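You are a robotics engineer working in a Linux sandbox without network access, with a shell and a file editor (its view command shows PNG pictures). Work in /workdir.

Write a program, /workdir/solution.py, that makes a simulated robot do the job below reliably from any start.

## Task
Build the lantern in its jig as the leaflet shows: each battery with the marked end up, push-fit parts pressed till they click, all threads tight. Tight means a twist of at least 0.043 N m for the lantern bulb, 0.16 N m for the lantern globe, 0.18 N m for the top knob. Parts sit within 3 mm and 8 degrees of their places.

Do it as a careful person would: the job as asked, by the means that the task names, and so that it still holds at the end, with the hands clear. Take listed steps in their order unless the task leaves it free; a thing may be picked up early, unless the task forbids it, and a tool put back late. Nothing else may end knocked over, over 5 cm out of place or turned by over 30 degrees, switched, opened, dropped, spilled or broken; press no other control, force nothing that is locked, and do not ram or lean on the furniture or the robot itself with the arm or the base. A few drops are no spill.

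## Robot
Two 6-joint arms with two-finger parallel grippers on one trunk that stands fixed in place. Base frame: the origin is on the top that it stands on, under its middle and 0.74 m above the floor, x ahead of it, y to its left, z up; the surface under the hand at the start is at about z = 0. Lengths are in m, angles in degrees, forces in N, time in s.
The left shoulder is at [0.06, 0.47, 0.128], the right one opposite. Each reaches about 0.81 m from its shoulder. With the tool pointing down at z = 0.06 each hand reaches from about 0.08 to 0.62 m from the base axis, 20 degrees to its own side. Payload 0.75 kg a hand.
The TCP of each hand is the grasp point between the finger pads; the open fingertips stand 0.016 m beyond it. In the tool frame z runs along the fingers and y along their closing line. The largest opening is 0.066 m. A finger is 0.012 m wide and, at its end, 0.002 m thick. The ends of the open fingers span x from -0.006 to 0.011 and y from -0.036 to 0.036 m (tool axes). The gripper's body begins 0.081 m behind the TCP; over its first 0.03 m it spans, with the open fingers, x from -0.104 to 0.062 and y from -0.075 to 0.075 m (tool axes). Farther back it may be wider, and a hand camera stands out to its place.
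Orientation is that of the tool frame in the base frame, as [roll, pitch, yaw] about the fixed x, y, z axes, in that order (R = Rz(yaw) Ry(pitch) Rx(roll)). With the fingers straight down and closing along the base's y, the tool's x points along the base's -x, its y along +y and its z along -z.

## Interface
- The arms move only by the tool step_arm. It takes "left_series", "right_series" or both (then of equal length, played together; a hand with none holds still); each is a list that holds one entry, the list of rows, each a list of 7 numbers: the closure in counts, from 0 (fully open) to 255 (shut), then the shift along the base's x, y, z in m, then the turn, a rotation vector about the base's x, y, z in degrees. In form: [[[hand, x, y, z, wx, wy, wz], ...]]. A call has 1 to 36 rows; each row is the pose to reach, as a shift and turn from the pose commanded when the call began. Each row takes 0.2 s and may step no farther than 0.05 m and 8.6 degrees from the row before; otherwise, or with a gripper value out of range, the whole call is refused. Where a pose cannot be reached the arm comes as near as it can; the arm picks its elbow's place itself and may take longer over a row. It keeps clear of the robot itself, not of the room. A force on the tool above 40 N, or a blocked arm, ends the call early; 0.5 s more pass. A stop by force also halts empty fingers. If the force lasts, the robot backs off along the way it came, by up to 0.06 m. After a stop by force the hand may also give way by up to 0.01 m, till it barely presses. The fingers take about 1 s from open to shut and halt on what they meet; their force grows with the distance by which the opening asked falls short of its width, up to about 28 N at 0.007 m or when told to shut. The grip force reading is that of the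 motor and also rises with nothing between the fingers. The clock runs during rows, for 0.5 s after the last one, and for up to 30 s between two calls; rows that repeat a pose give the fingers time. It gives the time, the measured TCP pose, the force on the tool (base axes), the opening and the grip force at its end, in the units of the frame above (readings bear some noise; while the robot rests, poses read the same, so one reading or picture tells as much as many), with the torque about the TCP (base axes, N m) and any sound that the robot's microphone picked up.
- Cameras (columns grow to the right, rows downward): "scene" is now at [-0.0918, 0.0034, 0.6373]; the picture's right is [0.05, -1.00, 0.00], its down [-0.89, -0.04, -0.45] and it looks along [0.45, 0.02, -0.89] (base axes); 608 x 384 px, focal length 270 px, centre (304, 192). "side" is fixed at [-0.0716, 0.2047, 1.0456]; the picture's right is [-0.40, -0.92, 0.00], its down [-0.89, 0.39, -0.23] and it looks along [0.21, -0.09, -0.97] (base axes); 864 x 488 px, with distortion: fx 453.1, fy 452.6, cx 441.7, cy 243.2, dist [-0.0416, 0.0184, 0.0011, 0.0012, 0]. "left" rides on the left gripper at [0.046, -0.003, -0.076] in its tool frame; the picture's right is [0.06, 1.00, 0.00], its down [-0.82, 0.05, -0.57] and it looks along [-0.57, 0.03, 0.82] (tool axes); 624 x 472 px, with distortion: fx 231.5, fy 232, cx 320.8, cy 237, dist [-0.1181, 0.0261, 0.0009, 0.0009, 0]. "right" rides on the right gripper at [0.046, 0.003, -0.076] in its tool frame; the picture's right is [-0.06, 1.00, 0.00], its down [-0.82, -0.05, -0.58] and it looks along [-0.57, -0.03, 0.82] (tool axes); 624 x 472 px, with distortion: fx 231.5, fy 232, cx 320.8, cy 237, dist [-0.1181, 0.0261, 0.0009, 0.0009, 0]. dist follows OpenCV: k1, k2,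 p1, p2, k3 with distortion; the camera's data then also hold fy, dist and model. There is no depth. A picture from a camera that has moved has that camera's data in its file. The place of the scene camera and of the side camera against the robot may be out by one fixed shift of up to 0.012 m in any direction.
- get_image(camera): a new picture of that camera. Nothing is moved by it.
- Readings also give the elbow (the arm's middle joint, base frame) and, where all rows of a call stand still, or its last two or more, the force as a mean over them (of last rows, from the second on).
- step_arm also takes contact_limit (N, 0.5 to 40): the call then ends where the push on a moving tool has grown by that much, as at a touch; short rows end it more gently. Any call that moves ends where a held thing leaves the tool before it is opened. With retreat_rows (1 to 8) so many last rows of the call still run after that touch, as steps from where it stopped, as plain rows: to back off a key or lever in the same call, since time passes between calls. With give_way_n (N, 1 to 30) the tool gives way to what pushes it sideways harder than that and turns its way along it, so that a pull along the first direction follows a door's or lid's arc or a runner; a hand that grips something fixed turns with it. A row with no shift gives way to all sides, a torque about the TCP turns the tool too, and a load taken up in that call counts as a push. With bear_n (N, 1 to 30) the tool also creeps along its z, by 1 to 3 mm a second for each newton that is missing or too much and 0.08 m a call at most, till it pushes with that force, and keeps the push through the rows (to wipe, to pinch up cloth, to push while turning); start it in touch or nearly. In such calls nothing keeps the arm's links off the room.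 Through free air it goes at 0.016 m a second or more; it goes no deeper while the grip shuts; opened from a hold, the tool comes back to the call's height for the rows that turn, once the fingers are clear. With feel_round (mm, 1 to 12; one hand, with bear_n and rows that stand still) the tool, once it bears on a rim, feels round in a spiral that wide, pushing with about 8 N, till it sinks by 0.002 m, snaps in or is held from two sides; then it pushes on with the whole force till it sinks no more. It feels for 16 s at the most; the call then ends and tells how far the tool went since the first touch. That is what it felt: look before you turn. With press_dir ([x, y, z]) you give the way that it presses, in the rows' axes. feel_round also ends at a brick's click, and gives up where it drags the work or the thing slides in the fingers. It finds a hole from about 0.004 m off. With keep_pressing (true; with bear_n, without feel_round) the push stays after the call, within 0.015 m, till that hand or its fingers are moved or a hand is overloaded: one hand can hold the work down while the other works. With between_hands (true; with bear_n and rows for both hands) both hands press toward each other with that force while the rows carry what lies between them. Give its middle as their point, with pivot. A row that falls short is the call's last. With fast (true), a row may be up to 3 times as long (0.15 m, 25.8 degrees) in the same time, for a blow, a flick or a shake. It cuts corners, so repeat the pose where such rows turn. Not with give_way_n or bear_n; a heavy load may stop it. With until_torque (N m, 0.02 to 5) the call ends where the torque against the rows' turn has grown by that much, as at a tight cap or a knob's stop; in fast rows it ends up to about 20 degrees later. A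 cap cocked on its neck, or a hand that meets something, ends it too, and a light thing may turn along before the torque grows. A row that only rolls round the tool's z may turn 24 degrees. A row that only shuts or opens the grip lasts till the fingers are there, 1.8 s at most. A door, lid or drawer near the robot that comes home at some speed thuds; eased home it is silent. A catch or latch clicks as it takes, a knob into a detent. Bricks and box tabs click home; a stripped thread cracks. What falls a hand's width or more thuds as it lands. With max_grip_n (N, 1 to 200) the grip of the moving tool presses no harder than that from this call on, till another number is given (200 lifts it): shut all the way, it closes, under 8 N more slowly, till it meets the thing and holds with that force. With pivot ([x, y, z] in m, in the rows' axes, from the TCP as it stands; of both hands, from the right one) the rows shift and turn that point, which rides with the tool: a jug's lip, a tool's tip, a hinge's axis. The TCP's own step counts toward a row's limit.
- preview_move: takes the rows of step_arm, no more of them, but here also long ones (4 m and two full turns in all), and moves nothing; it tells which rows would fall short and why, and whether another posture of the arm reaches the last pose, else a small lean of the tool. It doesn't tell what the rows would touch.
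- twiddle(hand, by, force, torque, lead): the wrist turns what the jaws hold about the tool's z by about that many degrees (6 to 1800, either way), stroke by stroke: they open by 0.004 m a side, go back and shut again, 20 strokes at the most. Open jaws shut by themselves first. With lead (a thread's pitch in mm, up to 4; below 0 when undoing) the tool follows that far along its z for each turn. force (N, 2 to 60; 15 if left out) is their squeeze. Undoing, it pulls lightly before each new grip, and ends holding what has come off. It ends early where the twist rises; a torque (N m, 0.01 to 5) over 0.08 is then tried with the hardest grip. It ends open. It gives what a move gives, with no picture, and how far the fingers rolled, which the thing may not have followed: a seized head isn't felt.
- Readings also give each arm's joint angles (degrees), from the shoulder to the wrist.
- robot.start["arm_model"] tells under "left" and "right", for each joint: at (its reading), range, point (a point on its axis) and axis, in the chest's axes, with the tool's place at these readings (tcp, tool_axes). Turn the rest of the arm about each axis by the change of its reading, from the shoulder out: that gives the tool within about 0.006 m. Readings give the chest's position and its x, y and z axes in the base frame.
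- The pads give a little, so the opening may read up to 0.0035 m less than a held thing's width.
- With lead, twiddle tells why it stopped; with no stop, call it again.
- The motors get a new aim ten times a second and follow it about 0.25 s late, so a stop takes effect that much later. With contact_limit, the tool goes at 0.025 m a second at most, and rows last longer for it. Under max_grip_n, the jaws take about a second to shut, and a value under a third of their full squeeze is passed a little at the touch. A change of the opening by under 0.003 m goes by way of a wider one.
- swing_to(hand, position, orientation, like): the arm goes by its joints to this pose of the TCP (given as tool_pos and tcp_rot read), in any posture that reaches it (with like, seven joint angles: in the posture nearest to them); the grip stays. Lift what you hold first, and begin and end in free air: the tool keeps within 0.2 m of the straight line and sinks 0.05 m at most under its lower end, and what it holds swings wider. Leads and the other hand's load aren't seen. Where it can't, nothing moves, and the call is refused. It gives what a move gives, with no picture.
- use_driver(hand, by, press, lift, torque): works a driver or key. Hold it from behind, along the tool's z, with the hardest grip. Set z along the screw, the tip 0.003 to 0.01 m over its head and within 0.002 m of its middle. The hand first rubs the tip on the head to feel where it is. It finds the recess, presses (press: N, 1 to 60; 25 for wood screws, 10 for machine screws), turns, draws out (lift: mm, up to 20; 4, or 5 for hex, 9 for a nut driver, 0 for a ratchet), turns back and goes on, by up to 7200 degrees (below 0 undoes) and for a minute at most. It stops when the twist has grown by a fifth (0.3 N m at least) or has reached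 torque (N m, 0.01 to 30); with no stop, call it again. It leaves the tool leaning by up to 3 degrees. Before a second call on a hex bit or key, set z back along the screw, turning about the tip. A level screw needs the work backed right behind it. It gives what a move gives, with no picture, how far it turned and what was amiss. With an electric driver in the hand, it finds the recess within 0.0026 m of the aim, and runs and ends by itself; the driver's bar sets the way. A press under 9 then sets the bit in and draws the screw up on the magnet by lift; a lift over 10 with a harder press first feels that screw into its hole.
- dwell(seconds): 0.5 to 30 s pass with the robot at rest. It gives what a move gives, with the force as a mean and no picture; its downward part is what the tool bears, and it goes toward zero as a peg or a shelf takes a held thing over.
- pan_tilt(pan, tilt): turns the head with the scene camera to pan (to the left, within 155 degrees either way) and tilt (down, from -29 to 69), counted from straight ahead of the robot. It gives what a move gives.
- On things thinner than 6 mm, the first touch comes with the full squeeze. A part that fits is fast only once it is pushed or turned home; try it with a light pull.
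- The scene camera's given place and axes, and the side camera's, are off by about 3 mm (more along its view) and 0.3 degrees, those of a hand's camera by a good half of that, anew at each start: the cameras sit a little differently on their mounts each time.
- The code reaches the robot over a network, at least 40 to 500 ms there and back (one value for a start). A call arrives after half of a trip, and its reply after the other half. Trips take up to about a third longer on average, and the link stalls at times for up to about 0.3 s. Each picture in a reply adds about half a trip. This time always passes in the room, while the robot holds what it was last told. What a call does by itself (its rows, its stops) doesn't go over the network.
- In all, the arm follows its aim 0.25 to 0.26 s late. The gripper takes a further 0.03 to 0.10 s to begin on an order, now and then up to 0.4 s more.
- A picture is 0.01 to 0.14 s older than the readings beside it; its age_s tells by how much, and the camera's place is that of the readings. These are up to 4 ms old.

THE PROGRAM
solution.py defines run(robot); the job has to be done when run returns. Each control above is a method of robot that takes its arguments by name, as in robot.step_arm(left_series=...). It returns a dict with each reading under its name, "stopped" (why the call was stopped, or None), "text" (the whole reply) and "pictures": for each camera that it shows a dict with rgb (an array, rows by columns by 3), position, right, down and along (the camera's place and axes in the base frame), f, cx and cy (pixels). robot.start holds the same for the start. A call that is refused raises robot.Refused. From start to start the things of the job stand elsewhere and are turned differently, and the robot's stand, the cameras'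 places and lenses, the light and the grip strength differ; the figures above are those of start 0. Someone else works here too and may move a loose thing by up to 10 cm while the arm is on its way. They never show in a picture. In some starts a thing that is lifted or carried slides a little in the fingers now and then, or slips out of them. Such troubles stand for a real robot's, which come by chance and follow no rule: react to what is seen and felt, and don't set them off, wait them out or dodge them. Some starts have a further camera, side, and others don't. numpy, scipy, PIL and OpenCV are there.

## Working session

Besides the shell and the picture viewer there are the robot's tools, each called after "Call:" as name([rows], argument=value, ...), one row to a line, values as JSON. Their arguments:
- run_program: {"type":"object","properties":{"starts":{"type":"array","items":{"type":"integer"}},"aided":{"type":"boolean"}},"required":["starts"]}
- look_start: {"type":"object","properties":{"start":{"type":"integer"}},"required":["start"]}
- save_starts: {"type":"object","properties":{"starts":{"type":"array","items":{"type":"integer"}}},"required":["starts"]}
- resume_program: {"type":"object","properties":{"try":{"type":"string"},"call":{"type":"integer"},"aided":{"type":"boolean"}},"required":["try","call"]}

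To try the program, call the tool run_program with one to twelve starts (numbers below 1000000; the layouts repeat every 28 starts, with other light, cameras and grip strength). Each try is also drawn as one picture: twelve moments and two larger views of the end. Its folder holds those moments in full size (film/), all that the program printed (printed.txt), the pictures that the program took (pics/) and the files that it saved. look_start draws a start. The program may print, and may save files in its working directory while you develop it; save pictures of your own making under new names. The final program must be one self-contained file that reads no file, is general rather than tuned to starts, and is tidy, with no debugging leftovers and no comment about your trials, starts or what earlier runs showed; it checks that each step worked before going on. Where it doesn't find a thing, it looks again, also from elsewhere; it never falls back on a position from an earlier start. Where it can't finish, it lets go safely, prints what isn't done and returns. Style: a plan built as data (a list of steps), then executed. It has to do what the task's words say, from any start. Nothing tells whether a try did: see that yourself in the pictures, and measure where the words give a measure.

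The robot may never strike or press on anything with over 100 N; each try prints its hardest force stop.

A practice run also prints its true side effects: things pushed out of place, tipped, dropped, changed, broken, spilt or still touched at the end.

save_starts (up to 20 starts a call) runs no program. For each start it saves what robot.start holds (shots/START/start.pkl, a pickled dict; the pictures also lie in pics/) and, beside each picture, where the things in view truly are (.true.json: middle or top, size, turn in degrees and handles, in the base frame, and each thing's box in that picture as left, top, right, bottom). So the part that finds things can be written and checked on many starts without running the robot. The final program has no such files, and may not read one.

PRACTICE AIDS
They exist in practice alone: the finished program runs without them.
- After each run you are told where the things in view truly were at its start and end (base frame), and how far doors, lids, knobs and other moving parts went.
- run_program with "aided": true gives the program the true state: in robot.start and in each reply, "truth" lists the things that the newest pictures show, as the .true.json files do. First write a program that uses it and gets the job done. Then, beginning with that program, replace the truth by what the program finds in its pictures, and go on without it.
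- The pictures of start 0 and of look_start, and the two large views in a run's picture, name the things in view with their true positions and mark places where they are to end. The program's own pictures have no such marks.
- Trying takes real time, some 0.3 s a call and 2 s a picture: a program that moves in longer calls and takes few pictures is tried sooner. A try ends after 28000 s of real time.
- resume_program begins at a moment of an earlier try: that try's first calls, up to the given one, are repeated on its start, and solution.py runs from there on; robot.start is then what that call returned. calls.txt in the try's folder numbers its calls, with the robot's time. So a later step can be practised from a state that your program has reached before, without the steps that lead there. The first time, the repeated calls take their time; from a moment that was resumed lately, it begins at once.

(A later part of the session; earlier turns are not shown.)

```bash
cd /workdir && cat src/c_parts.py src/d_view.py src/e_fit.py src/i_find.py
```

```text
# ---------------------------------------------------------------- the parts (mm, standing on z = 0)

def corners(offset):
    return [(sx * offset, sy * offset) for sx in (-1, 1) for sy in (-1, 1)]


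def rod(radius, z0, z1, top, side=None, at=(0, 0), **options):
    return Prism(Outline(radius, at), z0, z1, top, side, **options)


def slab(half, z0, z1, top, side=None, at=(0, 0), corner=0.0, **options):
    return Prism(Outline(half, at, corner), z0, z1, top, side, **options)


def bore(size, z0, z1, colour, at=(0, 0)):
    return Outline(size, at), z0, z1, colour


def ring(outer, inner, z0, z1, top, side=None, inside=None, at=(0, 0), **options):
    return rod(outer, z0, z1, top, side, at, holes=[bore(inner, z0, z1, inside or top, at)], **options)


def capped(radius, height, chamfer, colour, hole, inside):
    return [rod(radius, 0, height - chamfer, colour, holes=[bore(hole, 0, 9, inside)]),
            Taper(radius, radius - chamfer, height - chamfer, height, colour, edges='t')]


WELLS, POSTS, LEGS = corners(23), corners(43.3), [(0, -36.2), (0, 36.2)]
BAR_HOLES, BULB_HOLE = [(0, y) for y in (45, 0, -45, -90)], (0, 90)

SHAPES = {
    'base': [
        slab((56.1, 56.1), 3, 37.4, 'yellow', 'ochre', corner=7, edges='t', trust=0.5,
             holes=[bore(16.9, 9.4, 99, 'well', at) for at in WELLS]),
        slab((53.1, 53.1), 37.4, 46, 'yellow', 'ochre', corner=6, edges='th',
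             holes=[bore(16.9, 0, 46, 'ochre', at) for at in WELLS]),
        rod(4.85, 46, 82.6, 'black', edges='tf'),
        slab((68, 78), 0, 3, 'white', edges=''),
        *[rod(8.1, 9.4, 9.9, 'gold', at=at, edges='t') for at in WELLS],
        *[slab(half, 46, 46.1, 'black', at=(x, y), edges='t', trust=0.4) for x, y in corners(43.7)
          for half in [(1.3, 5.5), (5.5, 1.3)][:1 + (x * y < 0)]]],
    'battery': [rod(16, 0, 0.2, 'mirror', edges=''), rod(16.4, 0.2, 45.7, 'red'), rod(16.4, 45.7, 59.6, 'white', edges='tf'),
                rod(10.95, 59.6, 60.1, 'mirror', edges='t'), rod(4.7, 60.1, 61.4, 'mirror', edges='')],
    'disc': [rod(42.2, 0, 3, 'green', edges='tb'), ring(38.3, 27, 3, 3.1, 'gold', inside='green', edges='th'),
             ring(12, 5.2, 3, 15, 'black', inside='pit')],
    'cover': [
        slab((55.4, 55.4), 0, 54.4, 'black', corner=7, edges='tb', trust=0.15),
        ring(26.4, 23.8, 54.4, 68.9, 'yellow', 'ochre', 'well'),
        rod(11.2, 54.4, 88.3, 'white', 'chalk', holes=[bore(5.2, 76, 99, 'black')], edges='tf'),
        Taper(11.2, 10.2, 88.3, 89.3, 'white', holes=[bore(5.2, 76, 89.3, 'black')], edges='th', trust=0.6),
        rod(4, 54.4, 63.4, 'white', at=(-43.3, 0), edges='tf'),
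        *[ring(9.6, 6.1, 54.4, 64, 'yellow', 'ochre', 'well', at) for at in POSTS]],
    'cone': [rod(22.5, 0, 17.6, 'any', holes=[bore(11.25, 0, 17.6, 'gloom')], edges='tb', trust=0.25),
             Taper(22.5, 15.6, 17.6, 26.8, 'mirror', 'any', holes=[bore(11.25, 0, 26.8, 'gloom')], edges='th')],
    'button': capped(8.8, 15, 0.8, 'red', 4.2, 'well'),
    'bulb': [rod(4.85, 0, 11, 'chalk', edges='bf', trust=0.6), Taper(4.85, 8.5, 11, 18, 'cream', edges=''),
             rod(8.5, 18, 31, 'cream'), Taper(8.5, 6, 31, 36.3, 'cream', edges='t')],
    'tube': [rod(14.5, 0, 47.8, 'white', 'mirror', holes=[bore(11.45, 0, 23, 'slate'), bore(11.45, 25, 47.8, 'slate')])],
    'gasket': [ring(30.1, 26.9, 0, 7.8, 'orange')],
    'globe': [rod(29.8, 80, 87.5, 'black'), rod(4, 87.5, 123.3, 'steel', edges='f', trust=0.7),
              ring(30, 27, 0, 6, 'slate', edges='b', trust=0.7), rod(29.5, 6, 80, 'glass', edges='')],
    'bar': [rod(5.95, 0, 102.7, 'mirror', 'any')],
    'hood': [
        slab((56.4, 56.4), 0, 6, 'yellow', 'ochre', corner=7, edges='th',
             holes=[bore(6.7, 0, 6, 'well', at) for at in POSTS]),
        ring(19, 4.4, 6, 18, 'yellow', 'ochre', 'well', edges='h'),
        *[slab((8.75, 8.75), 6, 15, 'black', at=at, holes=[bore((6.2, 6.2), 0, 15, 'black', at)], edges='tbf')
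          for at in LEGS]],
    'washer': [ring(13, 4.5, 0, 7.8, 'blue', inside='pit')],
    'knob': capped(15, 19.8, 1.5, 'black', 4.2, 'pit'),
    'handle': [slab((6.4, 41.8), 64, 75.5, 'black', corner=1), *[slab((6, 6), 0, 64, 'black', at=at) for at in LEGS]],
    'stand': [slab((20.3, 53), 0, 4, 'slate', edges='tb'),
              *[slab((9.5, 9.5), 4, 14, 'slate', at=at, edges='', holes=[bore((7, 7), 0, 14, 'pit', at)]) for at in LEGS]],
    'rack': [slab((19.5, 109.3), 0, 20.5, 'slate',
                  holes=[bore(7.3, 6, 20.5, 'pit', at) for at in BAR_HOLES] + [bore(5.7, 6, 20.5, 'pit', BULB_HOLE)])],
    'leaflet': [slab((1, 217), 0, 297, 'white', edges=''), slab((1, 36), 10, 82, 'yellow', at=(-0.2, -135), edges='tbf')],
}

# width: between the fingers; tips, under: how near the fingertips come to the foot, or from below to the top;
# period: of its symmetry about z (0: round); yaws: directions to hold it from; lying: height of its axis if it lies.
Part = namedtuple('Part', 'width tips under top period yaws lying')
PARTS = {
    'battery': Part(32.8, 39, 39, 61.4, 0, [0], 16.4),
    'disc': Part(24, 4.5, None, 15, 0, [0], None),
    'cover': Part(52.8, 56.5, None, 89.3, 360, range(0, 360, 30), None),
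    'cone': Part(45, 10, 12, 26.8, 0, [0], 22.5),
    'button': Part(17.6, 3, 3, 15, 0, [0], 8.8),
    'bulb': Part(17, 19, None, 36.3, 0, [0], 8.5),
    'tube': Part(29, 26, 26, 47.8, 0, [0], 14.5),
    'gasket': Part(60.2, 1.5, 1.5, 7.8, 0, [0], None),
    'globe': Part(59.6, 70, None, 123.3, 0, [0], 30),
    'bar': Part(12, 80, 80, 103.5, 0, [0], 6),
    'hood': Part(38, 7.8, None, 18, 180, [90], None),
    'washer': Part(26, 1.5, 1.5, 7.8, 0, [0], None),
    'knob': Part(30, 4, 4, 19.8, 0, [0], 15),
    'handle': Part(12.8, 58, None, 75.5, 180, [90], None)}
# mouth: how far above its seat the thread takes (mm); degrees: from there till tight; squeeze: to run it down with.
Thread = namedtuple('Thread', 'mouth degrees torque squeeze')
THREADS = {'bulb': Thread(4, 890, 0.043, 200), 'globe': Thread(7.5, 700, 0.16, 7), 'knob': Thread(8, 2150, 0.18, 12)}
REVERSIBLE = ('tube', 'gasket', 'bar', 'washer')
OVER, ON_SIDE = about(X, 180), about(Y, 90)
CONTENTS = {'rack': [('bar', pose(np.r_[at, 6] * MM)) for at in BAR_HOLES], 'stand': [('handle', pose(Z * 4 * MM))]}


def rests_of(kind):
    """The poses in which a thing can rest on the table at the origin, the upright one first, with their yaw periods."""
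    if kind not in PARTS:
        return [(pose(rot=about(Y, 26 * (kind == 'leaflet'))), 180 if kind == 'stand' else 360)]
    part = PARTS[kind]
    rests = [(pose(), part.period)]
    if kind not in REVERSIBLE + ('cover', 'globe'):
        rests.append((pose(Z * part.top * MM, OVER), part.period))
    if kind == 'bar':
        rests.append((pose(Z * 6 * MM), 0))
    if part.lying:
        rests.append((pose(np.array([-part.top / 2, 0, part.lying]) * MM, ON_SIDE), 180 if kind in REVERSIBLE else 360))
    return rests


def finger_shape(width):
    outline = [(-3, -0.3, 16.3), (9.5, -0.3, 16.3), (-3, 2.5, 16.3), (9.5, 2.5, 16.3),
               (-15, -0.3, -60), (28, -0.3, -60), (-15, 32, -60), (28, 32, -60)]
    return [Hull([(x, side * (width / MM / 2 + y), z) for x, y, z in outline], 'finger') for side in (-1, 1)]

# ---------------------------------------------------------------- pictures

class View:
    """One picture with its lens and its place (camera to base frame).

    doubt is the covariance of that place; hands, robot_balls and last_row tell what of it the robot hides.
    """

    lattices = {}

    def __init__(self, picture):
        self.smooth = cv2.GaussianBlur(np.asarray(picture['rgb'])[..., :3].astype(np.float32), (0, 0), 0.7)
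        self.focal = np.array([picture['f'], picture.get('fy', picture['f'])], float)
        self.centre = np.array([picture['cx'], picture['cy']], float) - 0.5
        self.dist = np.array(picture.get('dist', np.zeros(5)), float)
        axes = np.array([picture['right'], picture['down'], picture['along']], float).T
        self.where = pose(picture['position'], Rotation.from_matrix(axes).as_matrix())
        self.size = np.array(self.smooth.shape[1::-1])
        self.doubt, self.traits = spread(0, 0), None
        self.hands, self.robot_balls, self.last_row = [], [], self.size[1]

    @property
    def eye(self):
        return self.where[:3, 3]

    def exact(self):
        """The same view with no doubt about its place, to measure things against the camera itself."""
        twin = copy(self)
        twin.doubt = spread(0, 0)
        return twin

    def distort(self, flat):
        k1, k2, p1, p2, k3 = self.dist
        x, y = flat[..., 0], flat[..., 1]
        r2 = np.minimum(x * x + y * y, 9.0)
        gain = 1 + r2 * (k1 + r2 * (k2 + r2 * k3))
        return np.stack([x * gain + 2 * p1 * x * y + p2 * (r2 + 2 * x * x),
                         y * gain + 2 * p2 * x * y + p1 * (r2 + 2 * y * y)], -1)

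    def image_of(self, local):
        """Pixels of points given in the camera's frame."""
        return self.centre + self.focal * self.distort(local[..., :2] / np.maximum(local[..., 2:], 1e-3))

    def project(self, points):
        return self.image_of(apply(inverse(self.where), points))

    def rays(self, pixels):
        want = (np.asarray(pixels, float) - self.centre) / self.focal
        flat = want.copy()
        for _ in range(12):
            flat = np.clip(flat + want - self.distort(flat), -3, 3)
        return unit(np.concatenate([flat, np.ones_like(flat[..., :1])], -1)) @ self.where[:3, :3].T

    def lattice(self, step):
        """Evenly spaced pixels and their rays."""
        key = step, *self.focal, *self.centre
        if key not in self.lattices:
            pixels = np.stack(np.meshgrid(*(np.arange(0, n, step) for n in self.size)), -1).reshape(-1, 2)
            self.lattices[key] = pixels, self.rays(pixels) @ self.where[:3, :3]
        pixels, rays = self.lattices[key]
        return pixels, rays @ self.where[:3, :3].T

    def inside(self, pixels, margin=2):
        return np.all((pixels >= margin) & (pixels <= self.size - 1 - margin), axis=-1)

    def colours(self, pixels):
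        grid = np.asarray(pixels, np.float32)
        rows = grid.reshape(len(grid), -1, 2)
        out = cv2.remap(self.smooth, rows[..., 0], rows[..., 1], cv2.INTER_CUBIC, borderMode=cv2.BORDER_REPLICATE)
        return out.reshape(grid.shape[:-1] + (3,))


TONE = np.array([[0.23, 0.23, 0.23], [0.8, -0.8, 0.0], [0.4, 0.4, -0.8]]).T


class Edges:
    """The visible edge samples of a body in a view, and the colour step expected across each."""

    def __init__(self, view, body, others=()):
        self.view = view
        points, tangents, trust, run = body.edges(view.eye)
        world = apply(body.where, points)
        pixels = view.project(world)
        along = view.project(world + 1e-4 * tangents @ body.where[:3, :3].T) - pixels
        normals = unit(np.c_[-along[:, 1], along[:, 0]])
        rays = np.vstack([unit(world - view.eye), view.rays(pixels - 1.2 * normals), view.rays(pixels + 1.2 * normals)])
        own, own_colour = (a.reshape(3, -1) for a in body.cast(view.eye, rays))
        other, other_colour = (a.reshape(3, -1) for a in nearest_hit(view.hands + list(others), view.eye, rays))
        distance = np.linalg.norm(world - view.eye, axis=1)
        colour = np.where(own <= other, own_colour, other_colour)
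        self.step = (PALETTE[colour[2]] - PALETTE[colour[1]]) @ TONE
        self.any = (colour[1:] >= COLOUR_ID['mirror']).any(axis=0)
        keep = (view.inside(pixels, 4) & (own[0] > distance - 0.4 * MM) & (other.min(axis=0) > distance - 1.5 * MM)
                & ((np.linalg.norm(self.step, axis=1) > 15) | (self.any & (colour[1] != colour[2])))
                & ((world - view.eye) @ view.where[:3, 2] > 0.02))
        self.step = unit(self.step)
        self.points, self.pixels, self.normals, self.trust, self.run = points, pixels, normals, trust, run
        self.keep(keep)

    def keep(self, which):
        for name in ('points', 'pixels', 'normals', 'trust', 'run', 'step', 'any'):
            setattr(self, name, getattr(self, name)[which])

    def __len__(self):
        return len(self.points)

    def strength(self, slope):
        """How well colour slopes (samples by places by 3) match the expected steps."""
        size = np.linalg.norm(slope, axis=-1) + 1e-6
        agree = np.where(self.any[:, None], 0.7, np.einsum('nkc,nc->nk', slope, self.step) / size)
        return size * np.clip(agree * 2, 0, 1)

    def search(self, reach):
        """Per sample: how far along its normal the edge lies (pixels), and how clear it is (0 to 1)."""
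        offsets = np.arange(-2 * reach - 2, 2 * reach + 3) / 2
        tone = self.view.colours(self.pixels[:, None] + offsets[:, None] * self.normals[:, None]) @ TONE
        strength = self.strength(tone[:, 2:] - tone[:, :-2])
        offsets = offsets[1:-1]
        left, middle, right = strength[:, :-2], strength[:, 1:-1], strength[:, 2:]
        liking = np.sqrt(middle) * ((middle >= left) & (middle > right)) * np.exp(-0.5 * (offsets[1:-1] / reach) ** 2)
        best = np.arange(len(self)), liking.argmax(axis=1)
        bend = np.minimum(left[best] - 2 * middle[best] + right[best], -1e-6)
        offset = offsets[1:-1][best[1]] + 0.25 * np.clip((left[best] - right[best]) / bend, -1, 1)
        return offset, np.clip((middle[best] - 2.0) / 5, 0, 1) * (liking[best] > 0)

    def best_shift(self, reach):
        """The shift of the whole outline in the picture that fits best."""
        reach = int(reach)
        slope_x, slope_y = (cv2.Sobel(self.view.smooth, cv2.CV_32F, *d, scale=0.125) @ TONE for d in ((1, 0), (0, 1)))
        pad = ((reach, reach), (reach, reach), (0, 0))
        slope_x, slope_y = np.pad(slope_x, pad), np.pad(slope_y, pad)
        total = np.zeros((2 * reach + 1, 2 * reach + 1))
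        for i in range(0, len(self), 1 + len(self) // 200):
            u, v = np.round(self.pixels[i]).astype(int)
            window = np.s_[v:v + 2 * reach + 1, u:u + 2 * reach + 1]
            slope = slope_x[window] * self.normals[i, 0] + slope_y[window] * self.normals[i, 1]
            score = 0.6 * np.linalg.norm(slope, axis=-1) if self.any[i] else slope @ self.step[i]
            total += np.clip(score / 10, -0.3, 1)
        v, u = np.unravel_index(cv2.GaussianBlur(total, (0, 0), 0.8).argmax(), total.shape)
        return np.array([u - reach, v - reach], float)


# ---------------------------------------------------------------- fitting shapes to pictures

def spread(mm, degrees):
    """A covariance of a pose from its standard deviations (one or three numbers each)."""
    return np.diag(np.r_[np.ones(3) * mm * MM, np.radians(np.ones(3) * degrees)] ** 2)


def level_spread(where, mm, degrees):
    """The same for a body at a pose, with the deviations given along and about the base's axes."""
    return carried(spread(mm, degrees), pose(rot=where[:3, :3]))


def carried(cov, rel):
    """A pose covariance seen from a frame that lies at rel in the original one."""
    rot, lever = rel[:3, :3].T, np.cross(rel[:3, 3], np.eye(3))
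    move = np.block([[rot, rot @ lever], [np.zeros((3, 3)), rot]])
    return move @ cov @ move.T


class Sighting:
    """The edges of a body as found in one view."""

    def __init__(self, view, body, others, reach):
        self.view, self.reach = view, reach
        self.edges = Edges(view, body, others)
        self.count = len(self.edges)
        if self.count:
            offset, self.clear = self.edges.search(reach)
            self.found = self.edges.pixels + offset[:, None] * self.edges.normals

    def misses(self, where):
        return ((self.view.project(apply(where, self.edges.points)) - self.found) * self.edges.normals).sum(axis=1)

    def equations(self, where):
        """Normal equations of the robust fit, for a step in the body's own axes."""
        if not self.count:
            return np.zeros((6, 6)), np.zeros(6)
        miss = self.misses(where)
        slopes = np.array([(self.misses(nudged(where, 1e-6 * step)) - miss) / 1e-6 for step in np.eye(6)])
        weight = self.clear * self.edges.trust / (1 + (miss / (0.25 * self.reach)) ** 2) / 0.6 ** 2
        return (slopes * weight) @ slopes.T, slopes @ (weight * miss)

    def agreement(self, where):
        """The share of the visible outline that the picture confirms."""
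        if not self.count:
            return 0.0
        return float(np.average(self.clear * (np.abs(self.misses(where)) < 1.0), weights=self.edges.trust))


class Fit:
    """The pose of a body from one or more views, starting at body.where with covariance prior.

    Each view may be off by its own doubt; others are bodies that may hide this one.
    """

    def __init__(self, body, views, prior, others=(), start=None, reaches=(6, 4, 2.5, 2)):
        count = len(views) + 1
        steps = np.zeros((count, 6))
        steps[0] = 0 if start is None else gap(body.where, start)
        stiffness = np.zeros((6 * count, 6 * count))
        stiffness[:6, :6] = np.linalg.inv(prior)
        for i, view in enumerate(views, 1):
            doubt = carried(view.doubt, inverse(view.where) @ body.where) + spread(0.05, 0.05)
            stiffness[6 * i:6 * i + 6, 6 * i:6 * i + 6] = np.linalg.inv(doubt)
        for reach in reaches:
            self.sightings = [Sighting(view, Body(body.solids, nudged(body.where, steps[0] + steps[i])), others, reach)
                              for i, view in enumerate(views, 1)]
            for _ in range(3):
                lhs, rhs = stiffness.copy(), stiffness @ steps.ravel()
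                for i, sighting in enumerate(self.sightings, 1):
                    h, g = sighting.equations(nudged(body.where, steps[0] + steps[i]))
                    both = np.r_[0:6, 6 * i:6 * i + 6]
                    lhs[np.ix_(both, both)] += np.tile(h, (2, 2))
                    rhs[both] += np.tile(g, 2)
                steps -= np.linalg.solve(lhs, rhs).reshape(count, 6)
        self.step = steps[0]
        self.where = nudged(body.where, steps[0])
        self.cov = np.linalg.inv(lhs)[:6, :6]
        self.seen_at = [nudged(body.where, steps[0] + own) for own in steps[1:]]
        self.agreements = [s.agreement(w) for s, w in zip(self.sightings, self.seen_at)]
        self.count = sum(s.count for s in self.sightings)
        self.support = sum(a * s.count for a, s in zip(self.agreements, self.sightings))
        self.agreement = self.support / max(self.count, 1)


def best_fit(fits):
    """The first of some fits, unless a later one leaves far less unexplained."""
    first = fits[0]
    better = [fit for fit in fits if fit.support > first.support and 1 - fit.agreement < min(0.6 * (1 - first.agreement), 0.5)]
    return max(better, key=lambda fit: fit.agreement, default=first)


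def swung_to_match(view, body, reach, others=()):
    """The body's pose, swung about the camera by up to so many pixels to where its outline fits best."""
    edges = Edges(view, body, others)
    if len(edges) < 8:
        return body.where
    pixel = view.project(apply(body.where, edges.points.mean(axis=0)))
    rot = swing(view.rays(pixel), view.rays(pixel + edges.best_shift(reach)))
    return pose(view.eye, rot) @ pose(-view.eye) @ body.where


# ---------------------------------------------------------------- finding things on the table

PITCH = 3 * MM
TABLE = np.stack(np.meshgrid(np.arange(-0.11, 0.68, PITCH), np.arange(-0.4, 0.62, PITCH), indexing='ij'), -1)
GROUND = np.dstack([TABLE, np.zeros(TABLE.shape[:2])])
IN_REACH = (TABLE[..., 0] > -0.04) & (TABLE[..., 0] < 0.64) & (TABLE[..., 1] < 0.58)
LEVELS = np.array([1, 10, 20, 32, 46, 60, 74, 88]) * MM
# A colour, how far its tint and its brightness may stray, and its traits: dark, pale, yellow, red, blue, green.
HUES = (('table', 0.03, 0.3, (0, 0, 0, 0, 0, 0)), ('white', 0.055, 0.35, (0, 1, 0, 0, 0, 0)),
        ('slate', 0.07, 0.25, (0.8, 0.2, 0, 0, 0, 0)), ('black', 0.09, 0.35, (1, 0, 0, 0, 0, 0)),
        ('yellow', 0.17, 0.5, (0, 0, 1, 0, 0, 0)), ('cream', 0.09, 0.25, (0, 0.5, 0.7, 0, 0, 0)),
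        ('red', 0.25, 0.4, (0, 0, 0, 1.3, 0, 0)), ('orange', 0.2, 0.4, (0, 0, 0, 1.3, 0, 0)),
        ('blue', 0.2, 0.4, (0, 0, 0, 0, 1, 0)), ('green', 0.1, 0.3, (0.2, 0, 0, 0, 0, 1)))


def tones_of(rgb):
    """Two tints and the brightness, on a logarithmic scale."""
    return np.log(np.float32(rgb) + 20) @ np.float32([[1, 0, 0.33], [-1, -1, 0.33], [0, 1, 0.33]])


def traits_of(tones):
    odds = []
    for name, tint, brightness, _ in HUES:
        off = (tones - tones_of(PALETTE[COLOUR_ID[name]])) / np.float32([tint, tint, brightness])
        odds.append((1 + np.einsum('...i,...i', off, off) / 8) ** -5.5 / (tint * brightness))
    odds = np.stack(odds, -1)
    return odds @ np.float32([hue[3] for hue in HUES]) / odds.sum(axis=-1, keepdims=True)


LOOKS = traits_of(tones_of(PALETTE))
LOOKS[-3:] = (0.2, 0.6, 0, 0, 0, 0), (0.1, 0.15, 0, 0, 0, 0), (0.6, 0.2, 0, 0, 0, 0)


def uncovered(view, bodies):
    """For every fourth pixel, whether it looks at the table past the robot and past these bodies."""
    pixels, rays = view.lattice(4)
    covered = (rays[:, 2] > -0.35) | (pixels[:, 1] > view.last_row)
    covered[~covered] = np.isfinite(nearest_hit(view.hands + bodies, view.eye, rays[~covered])[0])
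    for centre, radius in view.robot_balls:
        covered |= meet_ball(view.eye, rays, centre, radius)
    return cv2.dilate(np.uint8(covered).reshape(pixels[-1, ::-1] // 4 + 1), np.ones((3, 3))) == 0


def trait_picture(view, known):
    """The traits of every pixel, once the table's local colour has been evened out."""
    if view.traits is None:
        tones, usable = tones_of(view.smooth), uncovered(view, known)
        small, usable = tones[::4, ::4], usable | (usable.sum() < 300)
        table = np.median(small[usable & (small[..., 2] >= np.percentile(small[usable][:, 2], 35))], axis=0)
        for leeway in (0.07, 0.04, 0.03):
            weight = usable * np.exp(-0.5 * (((small - table) / (leeway, leeway, 0.2)) ** 2).sum(axis=-1))
            sums = cv2.GaussianBlur(np.dstack([(small - table) * weight[..., None], weight]), (0, 0), 11)
            table = table + sums[..., :3] / (sums[..., 3:] + 0.003)
        table = cv2.resize(np.float32(table), tuple(map(int, view.size)))
        view.traits = np.float16(traits_of(tones - table + tones_of(PALETTE[COLOUR_ID['table']])))
    return view.traits


def likeness(body, views, others):
    """How well the colours where a body would show match it (0 to 1), and the number of pixels compared."""
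    seen, expected = [np.zeros((0, 6))], [np.zeros((0, 6))]
    for view in views:
        pixels, rays = view.lattice(2)
        depth, colour = nearest_hit([body], view.eye, rays)
        shown = np.flatnonzero(np.isfinite(depth) & (pixels[:, 1] < view.last_row))
        shown = shown[nearest_hit(view.hands + others, view.eye, rays[shown])[0] > depth[shown]]
        seen.append(trait_picture(view, others)[pixels[shown, 1], pixels[shown, 0]])
        expected.append(LOOKS[colour[shown]])
    seen, expected = np.vstack(seen), np.vstack(expected)
    energy = (expected ** 2).sum() + 1e-6
    return (seen * expected).sum() / np.sqrt(energy * ((seen ** 2).sum() + 0.05 * energy)), 4 * len(seen)


class Chart:
    """The traits seen at several levels over the table, pooled from some views; known bodies are left out."""

    def __init__(self, views, known):
        self.known = known
        self.sums = np.zeros((len(LEVELS),) + TABLE.shape[:2] + (6,), np.float32)
        self.weights = np.full((len(LEVELS),) + TABLE.shape[:2], 0.01, np.float32)
        for view in views:
            self.add(view)

    def add(self, view):
        usable = np.float32(uncovered(view, self.known))
        halves = [np.ascontiguousarray(half, np.float32) for half in np.split(trait_picture(view, self.known), 2, axis=-1)]
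        ground = apply(inverse(view.where), GROUND[::2, ::2])
        for i, level in enumerate(LEVELS):
            local = ground + level * view.where[2, :3]
            sharpness = (view.eye[2] - level) ** 2 / np.maximum((local ** 2).sum(axis=-1), 0.04) ** 2 / 10
            coarse = np.float32(np.dstack([view.image_of(local), sharpness * (local[..., 2] > 0.05)]))
            fine = cv2.warpAffine(coarse, 2 * np.eye(2, 3), TABLE.shape[1::-1], borderMode=cv2.BORDER_REPLICATE)
            pixels = np.ascontiguousarray(fine[..., :2])
            weight = cv2.remap(usable, pixels / 4, None, cv2.INTER_NEAREST) * fine[..., 2]
            self.sums[i] += weight[..., None] * np.dstack([cv2.remap(half, pixels, None, cv2.INTER_LINEAR) for half in halves])
            self.weights[i] += weight

    @staticmethod
    def patterns(body):
        """For a few levels, the traits expected at the cells round a body, and last the mask of those cells."""
        middle, size = body.ball
        half = int((np.linalg.norm(middle[:2]) + size) / PITCH) + 4
        cells = np.moveaxis(np.mgrid[-half:half + 1, -half:half + 1], 0, -1).reshape(-1, 2) * PITCH
        eyes = [about(Z, 60 * i) @ about(Y, 25 * (i < 6)) @ Z * 0.35 for i in range(7)]
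        highest, patterns = np.abs(LEVELS - top_of(body)).argmin(), {}
        for i in {0, highest // 2, highest}:
            points = np.c_[cells, np.full(len(cells), LEVELS[i])]
            close = distance_to(body, points) < 10 * MM
            expected = np.mean([LOOKS[nearest_hit([body], eye, unit(points[close] - eye))[1]] for eye in eyes], axis=0)
            pattern = np.zeros((len(cells), 7), np.float32)
            pattern[close] = np.c_[expected, np.ones(close.sum())]
            patterns[i] = pattern.T.reshape(7, 2 * half + 1, -1)
        return patterns

    def matches(self, body, yaws, count):
        """The best places for a body that rests at the origin, each as (score, shift and turn)."""
        patterns, scores = self.patterns(body), []
        energy = sum((pattern[:6] ** 2).sum() for pattern in patterns.values())
        traits = {i: np.moveaxis(self.sums[i] / self.weights[i][..., None], -1, 0).copy() for i in patterns}
        for yaw in yaws:
            sums = np.zeros((7,) + TABLE.shape[:2], np.float32)
            for i, pattern in patterns.items():
                side = pattern.shape[1]
                spun = cv2.getRotationMatrix2D((side // 2, side // 2), yaw, 1)
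                for total, seen, expected in zip(sums, [*traits[i], (traits[i] ** 2).sum(axis=0)], pattern):
                    if expected.max() > 0.05:
                        expected = cv2.warpAffine(expected, spun, (side, side))
                        total += cv2.filter2D(seen, -1, expected, borderType=cv2.BORDER_CONSTANT)
            score = sums[:6].sum(axis=0) / np.sqrt(energy * (sums[6] + 0.05 * energy))
            scores.append(score * (score == cv2.dilate(score, np.ones((3, 3)))))
        scores, found = np.array(scores) * IN_REACH, []
        for _ in range(count):
            k, row, column = np.unravel_index(scores.argmax(), scores.shape)
            found.append((scores[k, row, column], upright(*TABLE[row, column], yaws[k])))
            alike = np.abs(wrap(np.array(yaws) - yaws[k])) < 60
            scores[alike[:, None, None] & (np.linalg.norm(TABLE - TABLE[row, column], axis=-1) < 0.013)] = -1
        return found
```

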